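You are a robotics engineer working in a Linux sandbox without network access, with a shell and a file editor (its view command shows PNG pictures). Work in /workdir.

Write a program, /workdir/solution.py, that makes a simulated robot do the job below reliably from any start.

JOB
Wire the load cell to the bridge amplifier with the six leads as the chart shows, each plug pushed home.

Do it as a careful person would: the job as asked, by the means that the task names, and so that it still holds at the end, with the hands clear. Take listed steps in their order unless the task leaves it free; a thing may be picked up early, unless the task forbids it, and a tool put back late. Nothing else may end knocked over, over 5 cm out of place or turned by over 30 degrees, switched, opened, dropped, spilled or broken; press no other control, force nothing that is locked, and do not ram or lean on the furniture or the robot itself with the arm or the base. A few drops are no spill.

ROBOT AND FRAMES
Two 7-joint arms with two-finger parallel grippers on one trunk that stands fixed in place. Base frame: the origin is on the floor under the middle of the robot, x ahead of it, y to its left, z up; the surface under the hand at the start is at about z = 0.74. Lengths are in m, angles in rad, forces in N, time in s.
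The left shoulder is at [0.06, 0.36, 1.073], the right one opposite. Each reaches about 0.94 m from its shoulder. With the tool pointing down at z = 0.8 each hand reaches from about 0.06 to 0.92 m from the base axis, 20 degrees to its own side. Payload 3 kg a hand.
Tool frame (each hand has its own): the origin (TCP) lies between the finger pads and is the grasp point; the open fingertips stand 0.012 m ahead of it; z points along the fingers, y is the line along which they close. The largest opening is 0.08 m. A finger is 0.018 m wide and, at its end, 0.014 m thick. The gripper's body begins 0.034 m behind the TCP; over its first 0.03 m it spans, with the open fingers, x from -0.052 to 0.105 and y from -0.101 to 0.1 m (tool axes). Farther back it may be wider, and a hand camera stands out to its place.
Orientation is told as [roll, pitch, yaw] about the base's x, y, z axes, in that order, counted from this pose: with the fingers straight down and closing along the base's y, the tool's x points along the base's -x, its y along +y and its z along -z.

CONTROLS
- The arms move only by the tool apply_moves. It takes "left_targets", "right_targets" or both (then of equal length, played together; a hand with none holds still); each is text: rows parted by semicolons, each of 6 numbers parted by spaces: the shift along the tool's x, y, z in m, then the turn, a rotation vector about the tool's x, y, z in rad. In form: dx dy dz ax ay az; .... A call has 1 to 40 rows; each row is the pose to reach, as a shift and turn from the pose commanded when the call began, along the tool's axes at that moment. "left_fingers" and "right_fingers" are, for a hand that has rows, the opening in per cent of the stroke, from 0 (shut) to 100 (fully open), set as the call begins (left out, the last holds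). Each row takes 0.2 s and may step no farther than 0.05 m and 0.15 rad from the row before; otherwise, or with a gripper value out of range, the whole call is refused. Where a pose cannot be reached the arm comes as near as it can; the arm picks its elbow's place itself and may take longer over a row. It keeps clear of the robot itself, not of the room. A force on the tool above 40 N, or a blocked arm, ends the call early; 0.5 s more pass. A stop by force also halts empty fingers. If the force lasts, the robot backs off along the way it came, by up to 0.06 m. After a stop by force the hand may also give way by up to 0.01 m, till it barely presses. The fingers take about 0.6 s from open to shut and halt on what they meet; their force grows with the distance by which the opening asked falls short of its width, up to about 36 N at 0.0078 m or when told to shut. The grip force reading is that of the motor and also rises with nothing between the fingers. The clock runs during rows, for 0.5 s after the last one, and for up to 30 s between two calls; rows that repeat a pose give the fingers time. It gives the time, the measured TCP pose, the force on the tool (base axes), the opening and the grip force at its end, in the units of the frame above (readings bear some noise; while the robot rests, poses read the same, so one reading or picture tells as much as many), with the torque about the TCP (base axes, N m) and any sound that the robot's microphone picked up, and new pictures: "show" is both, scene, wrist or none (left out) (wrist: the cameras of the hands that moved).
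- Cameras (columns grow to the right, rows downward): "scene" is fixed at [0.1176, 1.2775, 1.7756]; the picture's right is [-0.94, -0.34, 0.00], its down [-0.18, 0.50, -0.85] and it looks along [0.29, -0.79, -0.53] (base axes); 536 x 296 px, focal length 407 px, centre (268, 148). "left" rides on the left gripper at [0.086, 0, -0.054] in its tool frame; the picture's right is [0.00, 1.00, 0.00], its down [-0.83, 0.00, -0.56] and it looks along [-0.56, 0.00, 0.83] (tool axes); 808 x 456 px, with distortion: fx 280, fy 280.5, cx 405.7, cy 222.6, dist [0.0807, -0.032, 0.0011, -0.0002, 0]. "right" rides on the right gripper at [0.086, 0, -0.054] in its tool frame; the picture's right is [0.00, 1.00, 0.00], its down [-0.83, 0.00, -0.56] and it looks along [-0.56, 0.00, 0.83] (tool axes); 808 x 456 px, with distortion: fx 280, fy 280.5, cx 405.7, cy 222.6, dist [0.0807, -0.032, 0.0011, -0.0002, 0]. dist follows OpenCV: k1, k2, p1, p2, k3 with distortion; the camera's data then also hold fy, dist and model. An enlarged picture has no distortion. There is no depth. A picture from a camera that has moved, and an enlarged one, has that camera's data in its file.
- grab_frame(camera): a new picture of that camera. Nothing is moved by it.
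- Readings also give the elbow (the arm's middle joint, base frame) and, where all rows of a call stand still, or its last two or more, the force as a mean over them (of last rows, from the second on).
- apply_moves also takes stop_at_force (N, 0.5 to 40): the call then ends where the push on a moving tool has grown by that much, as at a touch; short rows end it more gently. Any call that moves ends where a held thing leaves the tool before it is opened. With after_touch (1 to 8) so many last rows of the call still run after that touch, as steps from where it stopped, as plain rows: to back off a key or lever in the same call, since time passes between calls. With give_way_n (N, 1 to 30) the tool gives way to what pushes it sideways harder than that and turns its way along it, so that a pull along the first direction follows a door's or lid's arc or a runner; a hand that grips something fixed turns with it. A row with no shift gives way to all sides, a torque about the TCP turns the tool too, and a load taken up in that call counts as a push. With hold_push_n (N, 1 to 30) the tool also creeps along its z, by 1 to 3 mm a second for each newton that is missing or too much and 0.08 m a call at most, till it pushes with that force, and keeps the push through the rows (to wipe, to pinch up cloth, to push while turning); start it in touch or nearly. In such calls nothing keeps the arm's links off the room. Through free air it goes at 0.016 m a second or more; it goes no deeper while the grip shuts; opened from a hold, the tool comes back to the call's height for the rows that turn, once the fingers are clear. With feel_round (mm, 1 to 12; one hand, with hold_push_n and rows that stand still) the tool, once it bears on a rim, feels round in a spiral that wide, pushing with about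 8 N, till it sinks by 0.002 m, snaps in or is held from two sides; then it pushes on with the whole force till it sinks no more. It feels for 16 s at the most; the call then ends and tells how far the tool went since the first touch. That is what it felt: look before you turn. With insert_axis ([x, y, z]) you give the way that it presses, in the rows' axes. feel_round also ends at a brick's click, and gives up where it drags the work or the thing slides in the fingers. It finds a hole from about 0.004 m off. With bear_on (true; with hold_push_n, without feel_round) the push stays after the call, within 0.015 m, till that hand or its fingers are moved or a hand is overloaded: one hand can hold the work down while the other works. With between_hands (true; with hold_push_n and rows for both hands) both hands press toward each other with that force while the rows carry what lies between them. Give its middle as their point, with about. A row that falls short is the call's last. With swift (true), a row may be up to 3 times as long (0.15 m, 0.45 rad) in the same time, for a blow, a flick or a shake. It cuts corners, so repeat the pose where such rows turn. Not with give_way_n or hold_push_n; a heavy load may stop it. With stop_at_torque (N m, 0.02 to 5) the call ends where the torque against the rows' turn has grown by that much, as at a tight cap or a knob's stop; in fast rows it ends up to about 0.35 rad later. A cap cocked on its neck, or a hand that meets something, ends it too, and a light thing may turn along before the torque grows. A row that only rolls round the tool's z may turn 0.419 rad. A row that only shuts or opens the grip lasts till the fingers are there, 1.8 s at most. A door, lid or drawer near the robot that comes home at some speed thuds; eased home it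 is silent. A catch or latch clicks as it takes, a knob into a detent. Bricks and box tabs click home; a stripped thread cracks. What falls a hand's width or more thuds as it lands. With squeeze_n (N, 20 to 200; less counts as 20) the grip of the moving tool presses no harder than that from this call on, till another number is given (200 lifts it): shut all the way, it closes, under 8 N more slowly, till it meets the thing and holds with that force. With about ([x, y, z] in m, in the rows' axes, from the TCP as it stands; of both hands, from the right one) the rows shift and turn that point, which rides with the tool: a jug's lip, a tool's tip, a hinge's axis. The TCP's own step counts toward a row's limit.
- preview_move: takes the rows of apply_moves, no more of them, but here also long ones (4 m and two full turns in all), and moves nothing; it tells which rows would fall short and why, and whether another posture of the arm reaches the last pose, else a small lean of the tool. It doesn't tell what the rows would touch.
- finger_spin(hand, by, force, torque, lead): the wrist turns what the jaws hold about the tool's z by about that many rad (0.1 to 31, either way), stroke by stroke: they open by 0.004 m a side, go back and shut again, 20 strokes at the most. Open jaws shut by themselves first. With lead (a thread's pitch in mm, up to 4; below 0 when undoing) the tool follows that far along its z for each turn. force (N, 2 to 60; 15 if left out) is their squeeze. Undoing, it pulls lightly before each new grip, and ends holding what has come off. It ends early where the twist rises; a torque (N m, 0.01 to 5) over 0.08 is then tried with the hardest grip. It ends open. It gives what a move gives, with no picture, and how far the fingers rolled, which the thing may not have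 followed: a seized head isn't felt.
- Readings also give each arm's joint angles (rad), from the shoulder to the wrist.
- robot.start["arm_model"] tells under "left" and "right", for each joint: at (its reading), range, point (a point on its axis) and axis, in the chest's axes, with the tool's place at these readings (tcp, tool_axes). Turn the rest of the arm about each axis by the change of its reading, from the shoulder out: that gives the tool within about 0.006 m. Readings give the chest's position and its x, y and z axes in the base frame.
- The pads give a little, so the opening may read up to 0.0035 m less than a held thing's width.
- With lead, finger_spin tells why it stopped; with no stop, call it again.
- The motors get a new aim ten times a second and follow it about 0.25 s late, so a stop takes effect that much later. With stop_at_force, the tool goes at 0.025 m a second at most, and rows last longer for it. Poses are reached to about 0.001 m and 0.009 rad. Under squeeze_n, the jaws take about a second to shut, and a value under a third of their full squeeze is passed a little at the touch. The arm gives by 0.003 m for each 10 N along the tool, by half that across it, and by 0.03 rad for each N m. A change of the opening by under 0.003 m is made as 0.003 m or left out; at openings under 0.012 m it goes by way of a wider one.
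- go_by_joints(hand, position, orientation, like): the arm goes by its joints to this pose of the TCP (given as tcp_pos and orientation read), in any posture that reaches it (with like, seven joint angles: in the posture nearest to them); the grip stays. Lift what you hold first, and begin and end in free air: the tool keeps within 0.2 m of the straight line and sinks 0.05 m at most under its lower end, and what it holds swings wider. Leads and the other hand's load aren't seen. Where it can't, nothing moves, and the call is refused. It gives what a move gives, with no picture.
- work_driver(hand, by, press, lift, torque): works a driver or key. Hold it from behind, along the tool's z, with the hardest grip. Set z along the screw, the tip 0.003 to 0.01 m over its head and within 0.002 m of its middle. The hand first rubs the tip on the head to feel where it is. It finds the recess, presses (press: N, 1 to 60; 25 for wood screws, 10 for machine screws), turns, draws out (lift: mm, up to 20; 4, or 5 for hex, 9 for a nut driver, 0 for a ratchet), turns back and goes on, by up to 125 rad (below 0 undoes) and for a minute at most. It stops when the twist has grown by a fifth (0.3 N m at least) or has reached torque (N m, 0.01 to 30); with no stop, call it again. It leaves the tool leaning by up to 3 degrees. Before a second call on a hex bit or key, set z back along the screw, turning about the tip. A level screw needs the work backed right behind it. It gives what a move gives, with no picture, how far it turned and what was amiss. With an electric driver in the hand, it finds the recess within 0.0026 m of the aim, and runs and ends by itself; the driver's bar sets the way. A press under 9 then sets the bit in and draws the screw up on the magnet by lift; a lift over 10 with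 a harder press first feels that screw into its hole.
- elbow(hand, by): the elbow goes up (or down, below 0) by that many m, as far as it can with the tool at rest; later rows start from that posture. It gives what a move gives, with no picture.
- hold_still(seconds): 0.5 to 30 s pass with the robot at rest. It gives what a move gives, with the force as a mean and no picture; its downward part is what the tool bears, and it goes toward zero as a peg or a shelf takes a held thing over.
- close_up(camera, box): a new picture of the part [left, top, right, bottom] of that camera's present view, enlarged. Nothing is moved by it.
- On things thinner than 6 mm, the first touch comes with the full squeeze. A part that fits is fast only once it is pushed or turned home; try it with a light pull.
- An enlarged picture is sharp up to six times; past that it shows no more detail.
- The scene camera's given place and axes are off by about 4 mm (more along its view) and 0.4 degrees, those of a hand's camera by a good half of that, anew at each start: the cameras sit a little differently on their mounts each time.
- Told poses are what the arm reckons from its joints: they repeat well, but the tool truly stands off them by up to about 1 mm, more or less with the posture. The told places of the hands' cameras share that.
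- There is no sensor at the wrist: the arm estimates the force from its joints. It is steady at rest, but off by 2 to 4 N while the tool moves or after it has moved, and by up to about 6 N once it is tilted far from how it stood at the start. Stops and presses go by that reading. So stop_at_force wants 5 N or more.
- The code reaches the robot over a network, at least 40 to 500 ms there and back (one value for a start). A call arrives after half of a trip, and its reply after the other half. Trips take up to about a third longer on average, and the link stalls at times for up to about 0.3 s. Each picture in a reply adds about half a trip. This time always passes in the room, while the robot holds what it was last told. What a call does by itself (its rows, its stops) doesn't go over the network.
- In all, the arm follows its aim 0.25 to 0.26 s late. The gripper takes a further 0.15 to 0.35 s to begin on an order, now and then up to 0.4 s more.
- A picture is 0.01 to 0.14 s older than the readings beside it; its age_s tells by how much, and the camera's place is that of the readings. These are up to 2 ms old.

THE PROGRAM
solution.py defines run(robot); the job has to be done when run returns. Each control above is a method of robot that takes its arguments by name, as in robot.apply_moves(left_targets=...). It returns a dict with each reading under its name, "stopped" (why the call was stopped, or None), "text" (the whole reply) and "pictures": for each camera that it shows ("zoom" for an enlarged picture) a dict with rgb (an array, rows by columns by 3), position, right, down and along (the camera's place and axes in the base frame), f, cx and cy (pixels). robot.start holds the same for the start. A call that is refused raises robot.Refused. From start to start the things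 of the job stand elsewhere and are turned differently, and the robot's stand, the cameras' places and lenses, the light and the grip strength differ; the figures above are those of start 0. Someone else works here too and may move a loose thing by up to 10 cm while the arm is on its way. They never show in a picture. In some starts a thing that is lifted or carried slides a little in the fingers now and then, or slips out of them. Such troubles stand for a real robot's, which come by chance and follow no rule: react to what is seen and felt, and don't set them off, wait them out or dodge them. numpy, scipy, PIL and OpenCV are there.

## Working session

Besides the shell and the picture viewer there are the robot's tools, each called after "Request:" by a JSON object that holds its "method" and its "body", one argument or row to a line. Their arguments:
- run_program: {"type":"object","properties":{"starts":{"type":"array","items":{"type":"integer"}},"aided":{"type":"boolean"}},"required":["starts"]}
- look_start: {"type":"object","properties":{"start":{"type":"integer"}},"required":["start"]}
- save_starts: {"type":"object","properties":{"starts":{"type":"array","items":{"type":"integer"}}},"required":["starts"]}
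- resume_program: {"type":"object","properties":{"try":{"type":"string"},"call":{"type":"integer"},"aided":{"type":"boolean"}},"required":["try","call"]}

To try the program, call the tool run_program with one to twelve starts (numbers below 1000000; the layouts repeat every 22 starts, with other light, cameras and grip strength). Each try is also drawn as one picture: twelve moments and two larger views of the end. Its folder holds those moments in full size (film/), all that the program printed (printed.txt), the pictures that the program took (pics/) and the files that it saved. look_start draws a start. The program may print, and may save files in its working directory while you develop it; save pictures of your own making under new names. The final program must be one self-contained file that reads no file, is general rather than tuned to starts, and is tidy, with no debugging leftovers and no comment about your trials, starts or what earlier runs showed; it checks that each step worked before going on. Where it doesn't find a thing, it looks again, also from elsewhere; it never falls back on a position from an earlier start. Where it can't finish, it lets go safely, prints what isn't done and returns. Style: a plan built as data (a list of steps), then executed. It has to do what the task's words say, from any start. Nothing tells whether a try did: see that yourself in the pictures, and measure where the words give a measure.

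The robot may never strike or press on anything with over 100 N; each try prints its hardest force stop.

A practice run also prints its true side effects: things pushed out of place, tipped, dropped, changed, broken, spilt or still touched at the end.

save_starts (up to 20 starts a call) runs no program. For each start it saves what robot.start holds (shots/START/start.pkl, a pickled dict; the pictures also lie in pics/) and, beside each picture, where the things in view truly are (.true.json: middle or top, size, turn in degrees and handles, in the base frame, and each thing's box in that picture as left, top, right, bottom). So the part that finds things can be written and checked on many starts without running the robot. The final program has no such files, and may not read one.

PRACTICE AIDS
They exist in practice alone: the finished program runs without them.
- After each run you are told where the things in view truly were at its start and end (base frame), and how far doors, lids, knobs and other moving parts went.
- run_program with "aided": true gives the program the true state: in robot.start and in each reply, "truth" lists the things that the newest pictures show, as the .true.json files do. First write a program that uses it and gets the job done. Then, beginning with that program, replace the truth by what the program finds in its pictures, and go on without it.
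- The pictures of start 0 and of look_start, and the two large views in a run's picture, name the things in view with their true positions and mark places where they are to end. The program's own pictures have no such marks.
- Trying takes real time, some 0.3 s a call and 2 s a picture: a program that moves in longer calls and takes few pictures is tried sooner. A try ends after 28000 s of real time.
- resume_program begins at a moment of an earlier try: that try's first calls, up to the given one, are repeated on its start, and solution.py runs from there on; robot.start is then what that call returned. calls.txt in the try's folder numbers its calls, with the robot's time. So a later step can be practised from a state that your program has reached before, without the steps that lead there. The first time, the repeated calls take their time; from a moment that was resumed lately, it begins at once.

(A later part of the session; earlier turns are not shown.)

Request:
{"method": "run_program", "body": {
  "starts": [23,25,26,27,29,30,33,36,38,39,40,41],
  "aided": true
}}

```text
start 23: the program ran to its end; ended at 1063 s after 516 calls; force stops 0; side effects: none; picture: runs/051_start23/film.png
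truly, at the start (base frame, m): red lead middle [0.721, 0.253, 0.742]; red plug middle [0.732, 0.382, 0.746], turned 87.0 degrees; red plug middle [0.778, 0.387, 0.746], turned -177.0 degrees; blue lead middle [0.537, -0.347, 0.742]; blue plug middle [0.507, -0.209, 0.746], turned 22.0 degrees; blue plug middle [0.553, -0.206, 0.746], turned 180.0 degrees; green lead middle [0.646, -0.104, 0.742]; green plug middle [0.641, 0.038, 0.746], turned 169.0 degrees; green plug middle [0.687, 0.032, 0.746], turned 167.0 degrees; white lead middle [0.784, -0.471, 0.742]; white plug middle [0.742, -0.336, 0.746], turned -176.0 degrees; white plug middle [0.787, -0.329, 0.746], turned -177.0 degrees; yellow lead middle [0.578, 0.274, 0.742]; yellow plug middle [0.515, 0.401, 0.746], turned -175.0 degrees; yellow plug middle [0.559, 0.415, 0.746], turned 23.0 degrees; black lead middle [0.507, -0.136, 0.742]
truly, at the end (base frame, m): red lead middle [0.615, 0.077, 0.757]; red plug middle [0.719, 0.204, 0.78], turned 95.0 degrees; red plug middle [0.745, -0.067, 0.78], turned 88.0 degrees; blue lead middle [0.622, 0.004, 0.757]; blue plug middle [0.722, 0.167, 0.78], turned 93.0 degrees; blue plug middle [0.745, -0.141, 0.78], turned 88.0 degrees; green lead middle [0.634, -0.046, 0.754]; green plug middle [0.724, 0.13, 0.78], turned 90.0 degrees; green plug middle [0.746, -0.215, 0.78], turned 86.0 degrees; white lead middle [0.633, -0.084, 0.758]; white plug middle [0.726, 0.093, 0.78], turned -83.0 degrees; white plug middle [0.746, -0.252, 0.78], turned -88.0 degrees; yellow lead middle [0.612, -0.065, 0.758]; yellow plug middle [0.728, 0.056, 0.78], turned 93.0 degrees; yellow plug middle [0.746, -0.178, 0.78], turned 85.0 degrees; black lead middle [0.604, -0.05,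 0.754]
[515] All twelve plugs are home.
12 seated 12 0 None

start 25: the program ran to its end; ended at 1317 s after 525 calls; force stops 1, the hardest at 40 N; side effects: none; picture: runs/051_start25/film.png
truly, at the start (base frame, m): red lead middle [0.819, 0.135, 0.742]; red plug middle [0.748, 0.258, 0.746], turned 23.0 degrees; red plug middle [0.791, 0.274, 0.746], turned -163.0 degrees; blue lead middle [0.57, -0.404, 0.742]; blue plug middle [0.504, -0.279, 0.746], turned 162.0 degrees; blue plug middle [0.547, -0.265, 0.746], turned 9.0 degrees; green lead middle [0.697, -0.157, 0.742]; green plug middle [0.639, -0.028, 0.746], turned -168.0 degrees; green plug middle [0.684, -0.016, 0.746], turned -166.0 degrees; white lead middle [0.696, -0.382, 0.742]; white plug middle [0.609, -0.27, 0.746], turned -155.0 degrees; white plug middle [0.649, -0.248, 0.746], turned -157.0 degrees; yellow lead middle [0.636, 0.208, 0.742]; yellow plug middle [0.567, 0.323, 0.746], turned -153.0 degrees; yellow plug middle [0.605, 0.349, 0.746], turned 38.0 degrees; black lead middle [0.533, -0.183, 0.742]
truly, at the end (base frame, m): red lead middle [0.611, -0.016, 0.757]; red plug middle [0.707, 0.13, 0.78], turned -76.0 degrees; red plug middle [0.758, -0.131, 0.78], turned 81.0 degrees; blue lead middle [0.617, -0.064, 0.755]; blue plug middle [0.715, 0.094, 0.78], turned -75.0 degrees; blue plug middle [0.747, -0.204, 0.78], turned -95.0 degrees; green lead middle [0.623, -0.115, 0.759]; green plug middle [0.723, 0.058, 0.78], turned -74.0 degrees; green plug middle [0.738, -0.277, 0.78], turned -95.0 degrees; white lead middle [0.626, -0.148, 0.754]; white plug middle [0.732, 0.022, 0.78], turned -63.0 degrees; white plug middle [0.734, -0.314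, 0.78], turned -93.0 degrees; yellow lead middle [0.633, -0.131, 0.76]; yellow plug middle [0.743, -0.241, 0.78], turned 82.0 degrees; yellow plug middle [0.739, -0.015, 0.78], turned 101.0 degrees; black lead middle [0.616, -0.106, 0.754]
[524] All twelve plugs are home.
12 seated 12 0 None

start 26: the program ran to its end; ended at 1130 s after 509 calls; force stops 0; side effects: none; picture: runs/051_start26/film.png
truly, at the start (base frame, m): red lead middle [0.635, 0.235, 0.742]; red plug middle [0.677, 0.371, 0.746], turned -6.0 degrees; red plug middle [0.719, 0.35, 0.746], turned 150.0 degrees; blue lead middle [0.654, -0.389, 0.743]; blue plug middle [0.561, -0.278, 0.746], turned 36.0 degrees; blue plug middle [0.604, -0.259, 0.746], turned -149.0 degrees; green lead middle [0.64, -0.149, 0.743]; green plug middle [0.565, -0.026, 0.746], turned -173.0 degrees; green plug middle [0.61, -0.018, 0.746], turned -174.0 degrees; white lead middle [0.722, -0.411, 0.743]; white plug middle [0.676, -0.283, 0.746], turned 11.0 degrees; white plug middle [0.719, -0.264, 0.746], turned -174.0 degrees; yellow lead middle [0.427, 0.14, 0.742]; yellow plug middle [0.48, 0.272, 0.746], turned 137.0 degrees; yellow plug middle [0.519, 0.248, 0.746], turned -25.0 degrees; black lead middle [0.57, -0.09, 0.742]
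truly, at the end (base frame, m): red lead middle [0.654, 0.039, 0.765]; red plug middle [0.75, 0.19, 0.78], turned -65.0 degrees; red plug middle [0.783, -0.071, 0.78], turned -86.0 degrees; blue lead middle [0.66, -0.012, 0.76]; blue plug middle [0.758, 0.154, 0.78], turned -74.0 degrees; blue plug middle [0.791, -0.144, 0.78], turned 94.0 degrees; green lead middle [0.681, -0.072, 0.755]; green plug middle [0.764, 0.117, 0.78], turned 65.0 degrees; green plug middle [0.799, -0.218, 0.78], turned 64.0 degrees; white lead middle [0.682, -0.1, 0.755]; white plug middle [0.77, 0.081, 0.78], turned -78.0 degrees; white plug middle [0.803, -0.255, 0.78], turned 93.0 degrees; yellow lead middle [0.659, -0.069, 0.762]; yellow plug middle [0.777, 0.045, 0.78], turned -78.0 degrees; yellow plug middle [0.795, -0.181, 0.78], turned -83.0 degrees; black lead middle [0.651, -0.053, 0.755]
[509] All twelve plugs are home.
12 seated 12 0 ['354:the red lead did not come up freely', '371:the red lead did not come up freely', '388:the red lead did not come up freely']

start 27: the program ran to its end; ended at 1221 s after 564 calls; force stops 0; side effects: none; picture: runs/051_start27/film.png
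truly, at the start (base frame, m): red lead middle [0.825, 0.226, 0.775]; red plug middle [0.797, 0.349, 0.746], turned 7.0 degrees; red plug middle [0.844, 0.355, 0.746], turned -175.0 degrees; blue lead middle [0.697, -0.447, 0.744]; blue plug middle [0.601, -0.34, 0.746], turned 15.0 degrees; blue plug middle [0.64, -0.318, 0.746], turned 22.0 degrees; green lead middle [0.773, -0.098, 0.742]; green plug middle [0.696, 0.021, 0.746], turned -159.0 degrees; green plug middle [0.738, 0.039, 0.746], turned -161.0 degrees; white lead middle [0.67, -0.39, 0.743]; white plug middle [0.675, -0.245, 0.746], turned 161.0 degrees; white plug middle [0.721, -0.262, 0.746], turned 7.0 degrees; yellow lead middle [0.647, 0.161, 0.742]; yellow plug middle [0.578, 0.285, 0.746], turned -172.0 degrees; yellow plug middle [0.621, 0.3, 0.746], turned 26.0 degrees; black lead middle [0.623, -0.139, 0.742]
truly, at the end (base frame, m): red lead middle [0.667, 0.021, 0.755]; red plug middle [0.786, 0.152, 0.78], turned 89.0 degrees; red plug middle [0.789, -0.119, 0.78], turned 85.0 degrees; blue lead middle [0.69, -0.042, 0.762]; blue plug middle [0.786, 0.115, 0.78], turned -95.0 degrees; blue plug middle [0.784, -0.192, 0.78], turned 89.0 degrees; green lead middle [0.677, -0.087, 0.761]; green plug middle [0.784, 0.078, 0.78], turned 88.0 degrees; green plug middle [0.778, -0.266, 0.78], turned -93.0 degrees; white lead middle [0.679, -0.128, 0.755]; white plug middle [0.784, 0.041, 0.78], turned -88.0 degrees; white plug middle [0.777, -0.303, 0.78], turned 82.0 degrees; yellow lead middle [0.657, -0.1, 0.756]; yellow plug middle [0.782, 0.004, 0.78], turned -92.0 degrees; yellow plug middle [0.781, -0.229, 0.78], turned 83.0 degrees; black lead middle [0.66, -0.095, 0.756]
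[563] All twelve plugs are home.
12 seated 12 0 None

start 29: the program ran to its end; ended at 1134 s after 457 calls; force stops 0; side effects: none; picture: runs/051_start29/film.png
truly, at the start (base frame, m): red lead middle [0.752, 0.291, 0.742]; red plug middle [0.648, 0.388, 0.746], turned 40.0 degrees; red plug middle [0.685, 0.416, 0.746], turned -147.0 degrees; blue lead middle [0.602, -0.329, 0.743]; blue plug middle [0.504, -0.224, 0.746], turned 34.0 degrees; blue plug middle [0.543, -0.202, 0.746], turned 32.0 degrees; green lead middle [0.627, -0.12, 0.742]; green plug middle [0.605, 0.02, 0.746], turned 174.0 degrees; green plug middle [0.651, 0.02, 0.746], turned 172.0 degrees; white lead middle [0.684, -0.399, 0.743]; white plug middle [0.644, -0.262, 0.746], turned -173.0 degrees; white plug middle [0.69, -0.257, 0.746], turned -176.0 degrees; yellow lead middle [0.544, 0.189, 0.742]; yellow plug middle [0.462, 0.307, 0.746], turned -167.0 degrees; yellow plug middle [0.505, 0.322, 0.746], turned 22.0 degrees; black lead middle [0.446, -0.025, 0.742]
truly, at the end (base frame, m): red lead middle [0.612, 0.075, 0.755]; red plug middle [0.74, 0.207, 0.78], turned 84.0 degrees; red plug middle [0.722, -0.065, 0.78], turned -88.0 degrees; blue lead middle [0.635, 0.017, 0.766]; blue plug middle [0.739, 0.17, 0.78], turned -96.0 degrees; blue plug middle [0.719, -0.139, 0.78], turned 88.0 degrees; green lead middle [0.627, -0.037, 0.754]; green plug middle [0.738, 0.133, 0.78], turned -89.0 degrees; green plug middle [0.717, -0.213, 0.78], turned -86.0 degrees; white lead middle [0.626, -0.072, 0.755]; white plug middle [0.736, 0.096, 0.78], turned 86.0 degrees; white plug middle [0.717, -0.25, 0.78], turned -84.0 degrees; yellow lead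 middle [0.602, -0.045, 0.758]; yellow plug middle [0.736, 0.059, 0.78], turned 88.0 degrees; yellow plug middle [0.718, -0.176, 0.779], turned -65.0 degrees; black lead middle [0.594, -0.026, 0.754]
[457] All twelve plugs are home.
12 seated 12 0 None

start 30: the program ran to its end; ended at 976 s after 441 calls; force stops 0; side effects: none; picture: runs/051_start30/film.png
truly, at the start (base frame, m): red lead middle [0.641, 0.358, 0.742]; red plug middle [0.675, 0.495, 0.746], turned -3.0 degrees; red plug middle [0.717, 0.477, 0.746], turned 154.0 degrees; blue lead middle [0.444, -0.259, 0.742]; blue plug middle [0.496, -0.127, 0.746], turned -12.0 degrees; blue plug middle [0.535, -0.151, 0.746], turned 146.0 degrees; green lead middle [0.662, -0.096, 0.742]; green plug middle [0.623, 0.04, 0.746], turned -177.0 degrees; green plug middle [0.669, 0.045, 0.746], turned -179.0 degrees; white lead middle [0.602, -0.389, 0.742]; white plug middle [0.655, -0.257, 0.746], turned 145.0 degrees; white plug middle [0.694, -0.281, 0.746], turned 143.0 degrees; yellow lead middle [0.389, 0.229, 0.742]; yellow plug middle [0.405, 0.37, 0.746], turned 152.0 degrees; yellow plug middle [0.449, 0.357, 0.746], turned -10.0 degrees; black lead middle [0.474, -0.049, 0.742]
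truly, at the end (base frame, m): red lead middle [0.6, 0.115, 0.757]; red plug middle [0.702, 0.254, 0.78], turned -77.0 degrees; red plug middle [0.742, -0.009, 0.78], turned 80.0 degrees; blue lead middle [0.604, 0.059, 0.758]; blue plug middle [0.707, 0.217, 0.78], turned -78.0 degrees; blue plug middle [0.733, -0.083, 0.78], turned -94.0 degrees; green lead middle [0.611, 0.01, 0.753]; green plug middle [0.713, 0.181, 0.78], turned -77.0 degrees; green plug middle [0.721, -0.156, 0.78], turned -92.0 degrees; white lead middle [0.612, -0.026, 0.757]; white plug middle [0.72, 0.145, 0.78], turned -76.0 degrees; white plug middle [0.716, -0.192, 0.78], turned 77.0 degrees; yellow lead middle [0.599, -0.007, 0.759]; yellow plug middle [0.727, 0.108, 0.78], turned -81.0 degrees; yellow plug middle [0.727, -0.119, 0.78], turned -94.0 degrees; black lead middle [0.602, 0.023, 0.754]
[441] All twelve plugs are home.
12 seated 12 0 None

start 33: the program ran to its end; ended at 1004 s after 478 calls; force stops 0; side effects: none; picture: runs/051_start33/film.png
truly, at the start (base frame, m): red lead middle [0.803, 0.136, 0.742]; red plug middle [0.781, 0.276, 0.746], turned 152.0 degrees; red plug middle [0.828, 0.276, 0.746], turned 177.0 degrees; blue lead middle [0.608, -0.385, 0.742]; blue plug middle [0.56, -0.251, 0.746], turned 46.0 degrees; blue plug middle [0.605, -0.243, 0.746], turned -172.0 degrees; green lead middle [0.615, -0.146, 0.742]; green plug middle [0.674, -0.017, 0.746], turned 142.0 degrees; green plug middle [0.713, -0.043, 0.746], turned 139.0 degrees; white lead middle [0.737, -0.466, 0.742]; white plug middle [0.681, -0.335, 0.746], turned -170.0 degrees; white plug middle [0.726, -0.324, 0.746], turned -172.0 degrees; yellow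 lead middle [0.734, 0.235, 0.742]; yellow plug middle [0.696, 0.363, 0.746], turned -166.0 degrees; yellow plug middle [0.739, 0.38, 0.746], turned 25.0 degrees; black lead middle [0.581, -0.227, 0.744]
truly, at the end (base frame, m): red lead middle [0.675, 0.018, 0.757]; red plug middle [0.788, 0.153, 0.78], turned -85.0 degrees; red plug middle [0.8, -0.121, 0.78], turned 83.0 degrees; blue lead middle [0.678, -0.039, 0.758]; blue plug middle [0.787, 0.116, 0.78], turned 85.0 degrees; blue plug middle [0.796, -0.195, 0.78], turned -93.0 degrees; green lead middle [0.687, -0.091, 0.754]; green plug middle [0.785, 0.079, 0.78], turned -84.0 degrees; green plug middle [0.789, -0.268, 0.78], turned -85.0 degrees; white lead middle [0.682, -0.129, 0.758]; white plug middle [0.783, 0.042, 0.78], turned -91.0 degrees; white plug middle [0.786, -0.305, 0.78], turned 82.0 degrees; yellow lead middle [0.663, -0.098, 0.758]; yellow plug middle [0.781, 0.005, 0.78], turned 87.0 degrees; yellow plug middle [0.792, -0.232, 0.78], turned 80.0 degrees; black lead middle [0.656, -0.091, 0.753]
[477] All twelve plugs are home.
12 seated 12 0 None

start 36: the program ran to its end; ended at 1024 s after 431 calls; force stops 0; side effects: none; picture: runs/051_start36/film.png
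truly, at the start (base frame, m): red lead middle [0.62, 0.316, 0.742]; red plug middle [0.686, 0.442, 0.746], turned -16.0 degrees; red plug middle [0.722, 0.414, 0.746], turned 140.0 degrees; blue lead middle [0.54, -0.329, 0.742]; blue plug middle [0.544, -0.188, 0.746], turned 7.0 degrees; blue plug middle [0.589, -0.196, 0.746], turned 166.0 degrees; green lead middle [0.744, 0.012, 0.742]; green plug middle [0.707, 0.149, 0.746], turned -178.0 degrees; green plug middle [0.752, 0.154, 0.746], turned -180.0 degrees; white lead middle [0.669, -0.333, 0.742]; white plug middle [0.66, -0.192, 0.746], turned 171.0 degrees; white plug middle [0.705, -0.196, 0.746], turned 169.0 degrees; yellow lead middle [0.488, 0.216, 0.742]; yellow plug middle [0.46, 0.351, 0.746], turned -178.0 degrees; yellow plug middle [0.506, 0.357, 0.746], turned 9.0 degrees; black lead middle [0.503, 0.021, 0.742]
truly, at the end (base frame, m): red lead middle [0.66, 0.118, 0.758]; red plug middle [0.785, 0.243, 0.78], turned -85.0 degrees; red plug middle [0.782, -0.009, 0.78], turned 81.0 degrees; blue lead middle [0.691, 0.065, 0.764]; blue plug middle [0.787, 0.206, 0.78], turned -87.0 degrees; blue plug middle [0.773, -0.082, 0.78], turned -90.0 degrees; green lead middle [0.67, 0.014, 0.753]; green plug middle [0.789, 0.169, 0.78], turned -85.0 degrees; green plug middle [0.764, -0.156, 0.78], turned 79.0 degrees; white lead middle [0.668, -0.024, 0.753]; white plug middle [0.791, 0.132, 0.78], turned -78.0 degrees; white plug middle [0.759, -0.192, 0.78], turned 79.0 degrees; yellow lead middle [0.653, 0.009, 0.759]; yellow plug middle [0.792, 0.095, 0.78], turned -87.0 degrees; yellow plug middle [0.769, -0.119, 0.78], turned -71.0 degrees; black lead middle [0.656, 0.035, 0.754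]
[431] All twelve plugs are home.
12 seated 12 0 None

start 38: the program ran to its end; ended at 1244 s after 595 calls; force stops 0; side effects: none; picture: runs/051_start38/film.png
truly, at the start (base frame, m): red lead middle [0.757, 0.282, 0.742]; red plug middle [0.76, 0.424, 0.746], turned 168.0 degrees; red plug middle [0.805, 0.416, 0.746], turned 166.0 degrees; blue lead middle [0.637, -0.458, 0.743]; blue plug middle [0.614, -0.319, 0.746], turned 179.0 degrees; blue plug middle [0.66, -0.318, 0.746], turned 179.0 degrees; green lead middle [0.609, -0.052, 0.742]; green plug middle [0.619, 0.09, 0.746], turned 163.0 degrees; green plug middle [0.664, 0.079, 0.746], turned 161.0 degrees; white lead middle [0.624, -0.369, 0.742]; white plug middle [0.604, -0.229, 0.746], turned 174.0 degrees; white plug middle [0.65, -0.23, 0.746], turned 170.0 degrees; yellow lead middle [0.63, 0.277, 0.742]; yellow plug middle [0.537, 0.384, 0.746], turned -161.0 degrees; yellow plug middle [0.576, 0.408, 0.746], turned 38.0 degrees; black lead middle [0.526, -0.148, 0.742]
truly, at the end (base frame, m): red lead middle [0.623, 0.087, 0.772]; red plug middle [0.721, 0.202, 0.78], turned -85.0 degrees; red plug middle [0.717, -0.056, 0.78], turned 93.0 degrees; blue lead middle [0.604, 0.021, 0.756]; blue plug middle [0.721, 0.165, 0.78], turned -86.0 degrees; blue plug middle [0.719, -0.129, 0.78], turned 91.0 degrees; green lead middle [0.618, -0.038, 0.753]; green plug middle [0.722, 0.128, 0.78], turned -68.0 degrees; green plug middle [0.723, -0.203, 0.78], turned -86.0 degrees; white lead middle [0.618, -0.077, 0.756]; white plug middle [0.723, 0.091, 0.78], turned -88.0 degrees; white plug middle [0.723, -0.24, 0.78], turned -79.0 degrees; yellow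 lead middle [0.597, -0.067, 0.759]; yellow plug middle [0.72, -0.167, 0.78], turned -88.0 degrees; yellow plug middle [0.723, 0.054, 0.78], turned 91.0 degrees; black lead middle [0.587, -0.032, 0.753]
[595] All twelve plugs are home.
12 seated 12 0 ['417:the fingers did not close on the yellow lead alone', '431:the fingers did not close on the yellow lead alone']

start 39: the program ran to its end; ended at 1295 s after 538 calls; force stops 0; side effects: none; picture: runs/051_start39/film.png
truly, at the start (base frame, m): red lead middle [0.697, 0.223, 0.742]; red plug middle [0.68, 0.358, 0.746], turned 53.0 degrees; red plug middle [0.726, 0.365, 0.746], turned -174.0 degrees; blue lead middle [0.645, -0.25, 0.743]; blue plug middle [0.606, -0.113, 0.746], turned 34.0 degrees; blue plug middle [0.652, -0.108, 0.746], turned -112.0 degrees; green lead middle [0.69, -0.1, 0.742]; green plug middle [0.636, -0.028, 0.746], turned -156.0 degrees; green plug middle [0.677, -0.007, 0.746], turned -158.0 degrees; white lead middle [0.749, -0.343, 0.742]; white plug middle [0.648, -0.243, 0.746], turned -80.0 degrees; white plug middle [0.685, -0.216, 0.746], turned -152.0 degrees; yellow lead middle [0.489, 0.149, 0.742]; yellow plug middle [0.539, 0.282, 0.746], turned 138.0 degrees; yellow plug middle [0.579, 0.259, 0.746], turned -24.0 degrees; black lead middle [0.524, -0.158, 0.742]
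truly, at the end (base frame, m): red lead middle [0.615, 0.082, 0.755]; red plug middle [0.722, 0.209, 0.78], turned -78.0 degrees; red plug middle [0.751, -0.046, 0.78], turned 85.0 degrees; blue lead middle [0.644, 0.021, 0.755]; blue plug middle [0.748, -0.12, 0.78], turned -91.0 degrees; blue plug middle [0.726, 0.172, 0.78], turned 82.0 degrees; green lead middle [0.64, -0.044, 0.761]; green plug middle [0.728, 0.135, 0.78], turned 92.0 degrees; green plug middle [0.744, -0.194, 0.78], turned -93.0 degrees; white lead middle [0.629, -0.071, 0.756]; white plug middle [0.731, 0.098, 0.78], turned -84.0 degrees; white plug middle [0.742, -0.231, 0.78], turned -91.0 degrees; yellow lead middle [0.613, -0.052, 0.756]; yellow plug middle [0.734, 0.061, 0.78], turned 94.0 degrees; yellow plug middle [0.747, -0.157, 0.78], turned -90.0 degrees; black lead middle [0.608, -0.037, 0.755]
[538] All twelve plugs are home.
12 seated 12 0 ['22:the right arm fell short', '40:the right arm fell short', '58:the right arm fell short']

start 40: the program ran to its end; ended at 907 s after 423 calls; force stops 0; side effects: none; picture: runs/051_start40/film.png
truly, at the start (base frame, m): red lead middle [0.663, 0.35, 0.742]; red plug middle [0.711, 0.484, 0.746], turned -8.0 degrees; red plug middle [0.751, 0.462, 0.746], turned 148.0 degrees; blue lead middle [0.541, -0.299, 0.744]; blue plug middle [0.505, -0.162, 0.746], turned 7.0 degrees; blue plug middle [0.551, -0.158, 0.746], turned 7.0 degrees; green lead middle [0.596, -0.112, 0.743]; green plug middle [0.569, 0.022, 0.746], turned -169.0 degrees; green plug middle [0.612, 0.033, 0.746], turned 173.0 degrees; white lead middle [0.589, -0.347, 0.742]; white plug middle [0.628, -0.214, 0.746], turned 167.0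 degrees; white plug middle [0.669, -0.229, 0.746], turned -17.0 degrees; yellow lead middle [0.461, 0.237, 0.742]; yellow plug middle [0.51, 0.369, 0.746], turned 138.0 degrees; yellow plug middle [0.55, 0.347, 0.746], turned -24.0 degrees; black lead middle [0.549, -0.023, 0.742]
truly, at the end (base frame, m): red lead middle [0.619, 0.111, 0.759]; red plug middle [0.74, 0.245, 0.78], turned -83.0 degrees; red plug middle [0.741, -0.024, 0.78], turned 86.0 degrees; blue lead middle [0.652, 0.051, 0.762]; blue plug middle [0.742, 0.208, 0.78], turned -88.0 degrees; blue plug middle [0.734, -0.098, 0.78], turned -89.0 degrees; green lead middle [0.635, 0.002, 0.752]; green plug middle [0.744, 0.171, 0.78], turned 88.0 degrees; green plug middle [0.728, -0.172, 0.78], turned -87.0 degrees; white lead middle [0.632, -0.035, 0.753]; white plug middle [0.743, 0.134, 0.78], turned -82.0 degrees; white plug middle [0.724, -0.209, 0.78], turned -92.0 degrees; yellow lead middle [0.637, -0.016, 0.765]; yellow plug middle [0.746, 0.097, 0.78], turned 89.0 degrees; yellow plug middle [0.731, -0.135, 0.78], turned 84.0 degrees; black lead middle [0.608, 0.003, 0.754]
[423] All twelve plugs are home.
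12 seated 12 0 None

start 41: the program ran to its end; ended at 1152 s after 524 calls; force stops 0; side effects: none; picture: runs/051_start41/film.png
truly, at the start (base frame, m): red lead middle [0.762, 0.12, 0.742]; red plug middle [0.756, 0.262, 0.746], turned 169.0 degrees; red plug middle [0.802, 0.256, 0.746], turned 168.0 degrees; blue lead middle [0.475, -0.449, 0.742]; blue plug middle [0.5, -0.309, 0.746], turned -1.0 degrees; blue plug middle [0.543, -0.324, 0.746], turned 158.0 degrees; green lead middle [0.648, -0.212, 0.742]; green plug middle [0.658, -0.071, 0.746], turned 171.0 degrees; green plug middle [0.702, -0.081, 0.746], turned 147.0 degrees; white lead middle [0.603, -0.494, 0.742]; white plug middle [0.615, -0.353, 0.746], turned 160.0 degrees; white plug middle [0.66, -0.364, 0.746], turned 158.0 degrees; yellow lead middle [0.548, 0.1, 0.742]; yellow plug middle [0.447, 0.199, 0.746], turned -156.0 degrees; yellow plug middle [0.485, 0.226, 0.746], turned 42.0 degrees; black lead middle [0.645, -0.263, 0.744]
truly, at the end (base frame, m): red lead middle [0.601, -0.055, 0.763]; red plug middle [0.724, 0.092, 0.78], turned -54.0 degrees; red plug middle [0.715, -0.178, 0.78], turned 94.0 degrees; blue lead middle [0.613, -0.101, 0.756]; blue plug middle [0.723, 0.055, 0.78], turned -86.0 degrees; blue plug middle [0.725, -0.252, 0.78], turned 63.0 degrees; green lead middle [0.63, -0.157, 0.756]; green plug middle [0.722, 0.018, 0.78], turned 87.0 degrees; green plug middle [0.734, -0.325, 0.78], turned -63.0 degrees; white lead middle [0.631, -0.197, 0.757]; white plug middle [0.723, -0.019, 0.78], turned 80.0 degrees; white plug middle [0.739, -0.362, 0.78], turned -73.0 degrees; yellow lead middle [0.6, -0.174, 0.758];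 yellow plug middle [0.721, -0.056, 0.78], turned -91.0 degrees; yellow plug middle [0.729, -0.288, 0.78], turned 95.0 degrees; black lead middle [0.587, -0.152, 0.753]
[523] All twelve plugs are home.
12 seated 12 0 None
```

```bash
cd /workdir && cp -r src src_v7 2>/dev/null; wc -l src/*.py && cat mk.sh
```

```text
   52 src/10_head.py
   98 src/20_picture.py
  150 src/30_box.py
  180 src/40_leads.py
  136 src/50_hands.py
  270 src/60_grips.py
   68 src/65_held.py
  120 src/68_plugging.py
  452 src/70_job.py
 1526 total
#!/bin/sh
# dev build: src + optional experiment + logging tail
cd /workdir; cat src/*.py $1 devtail.py > solution.py; python -m py_compile solution.py
```

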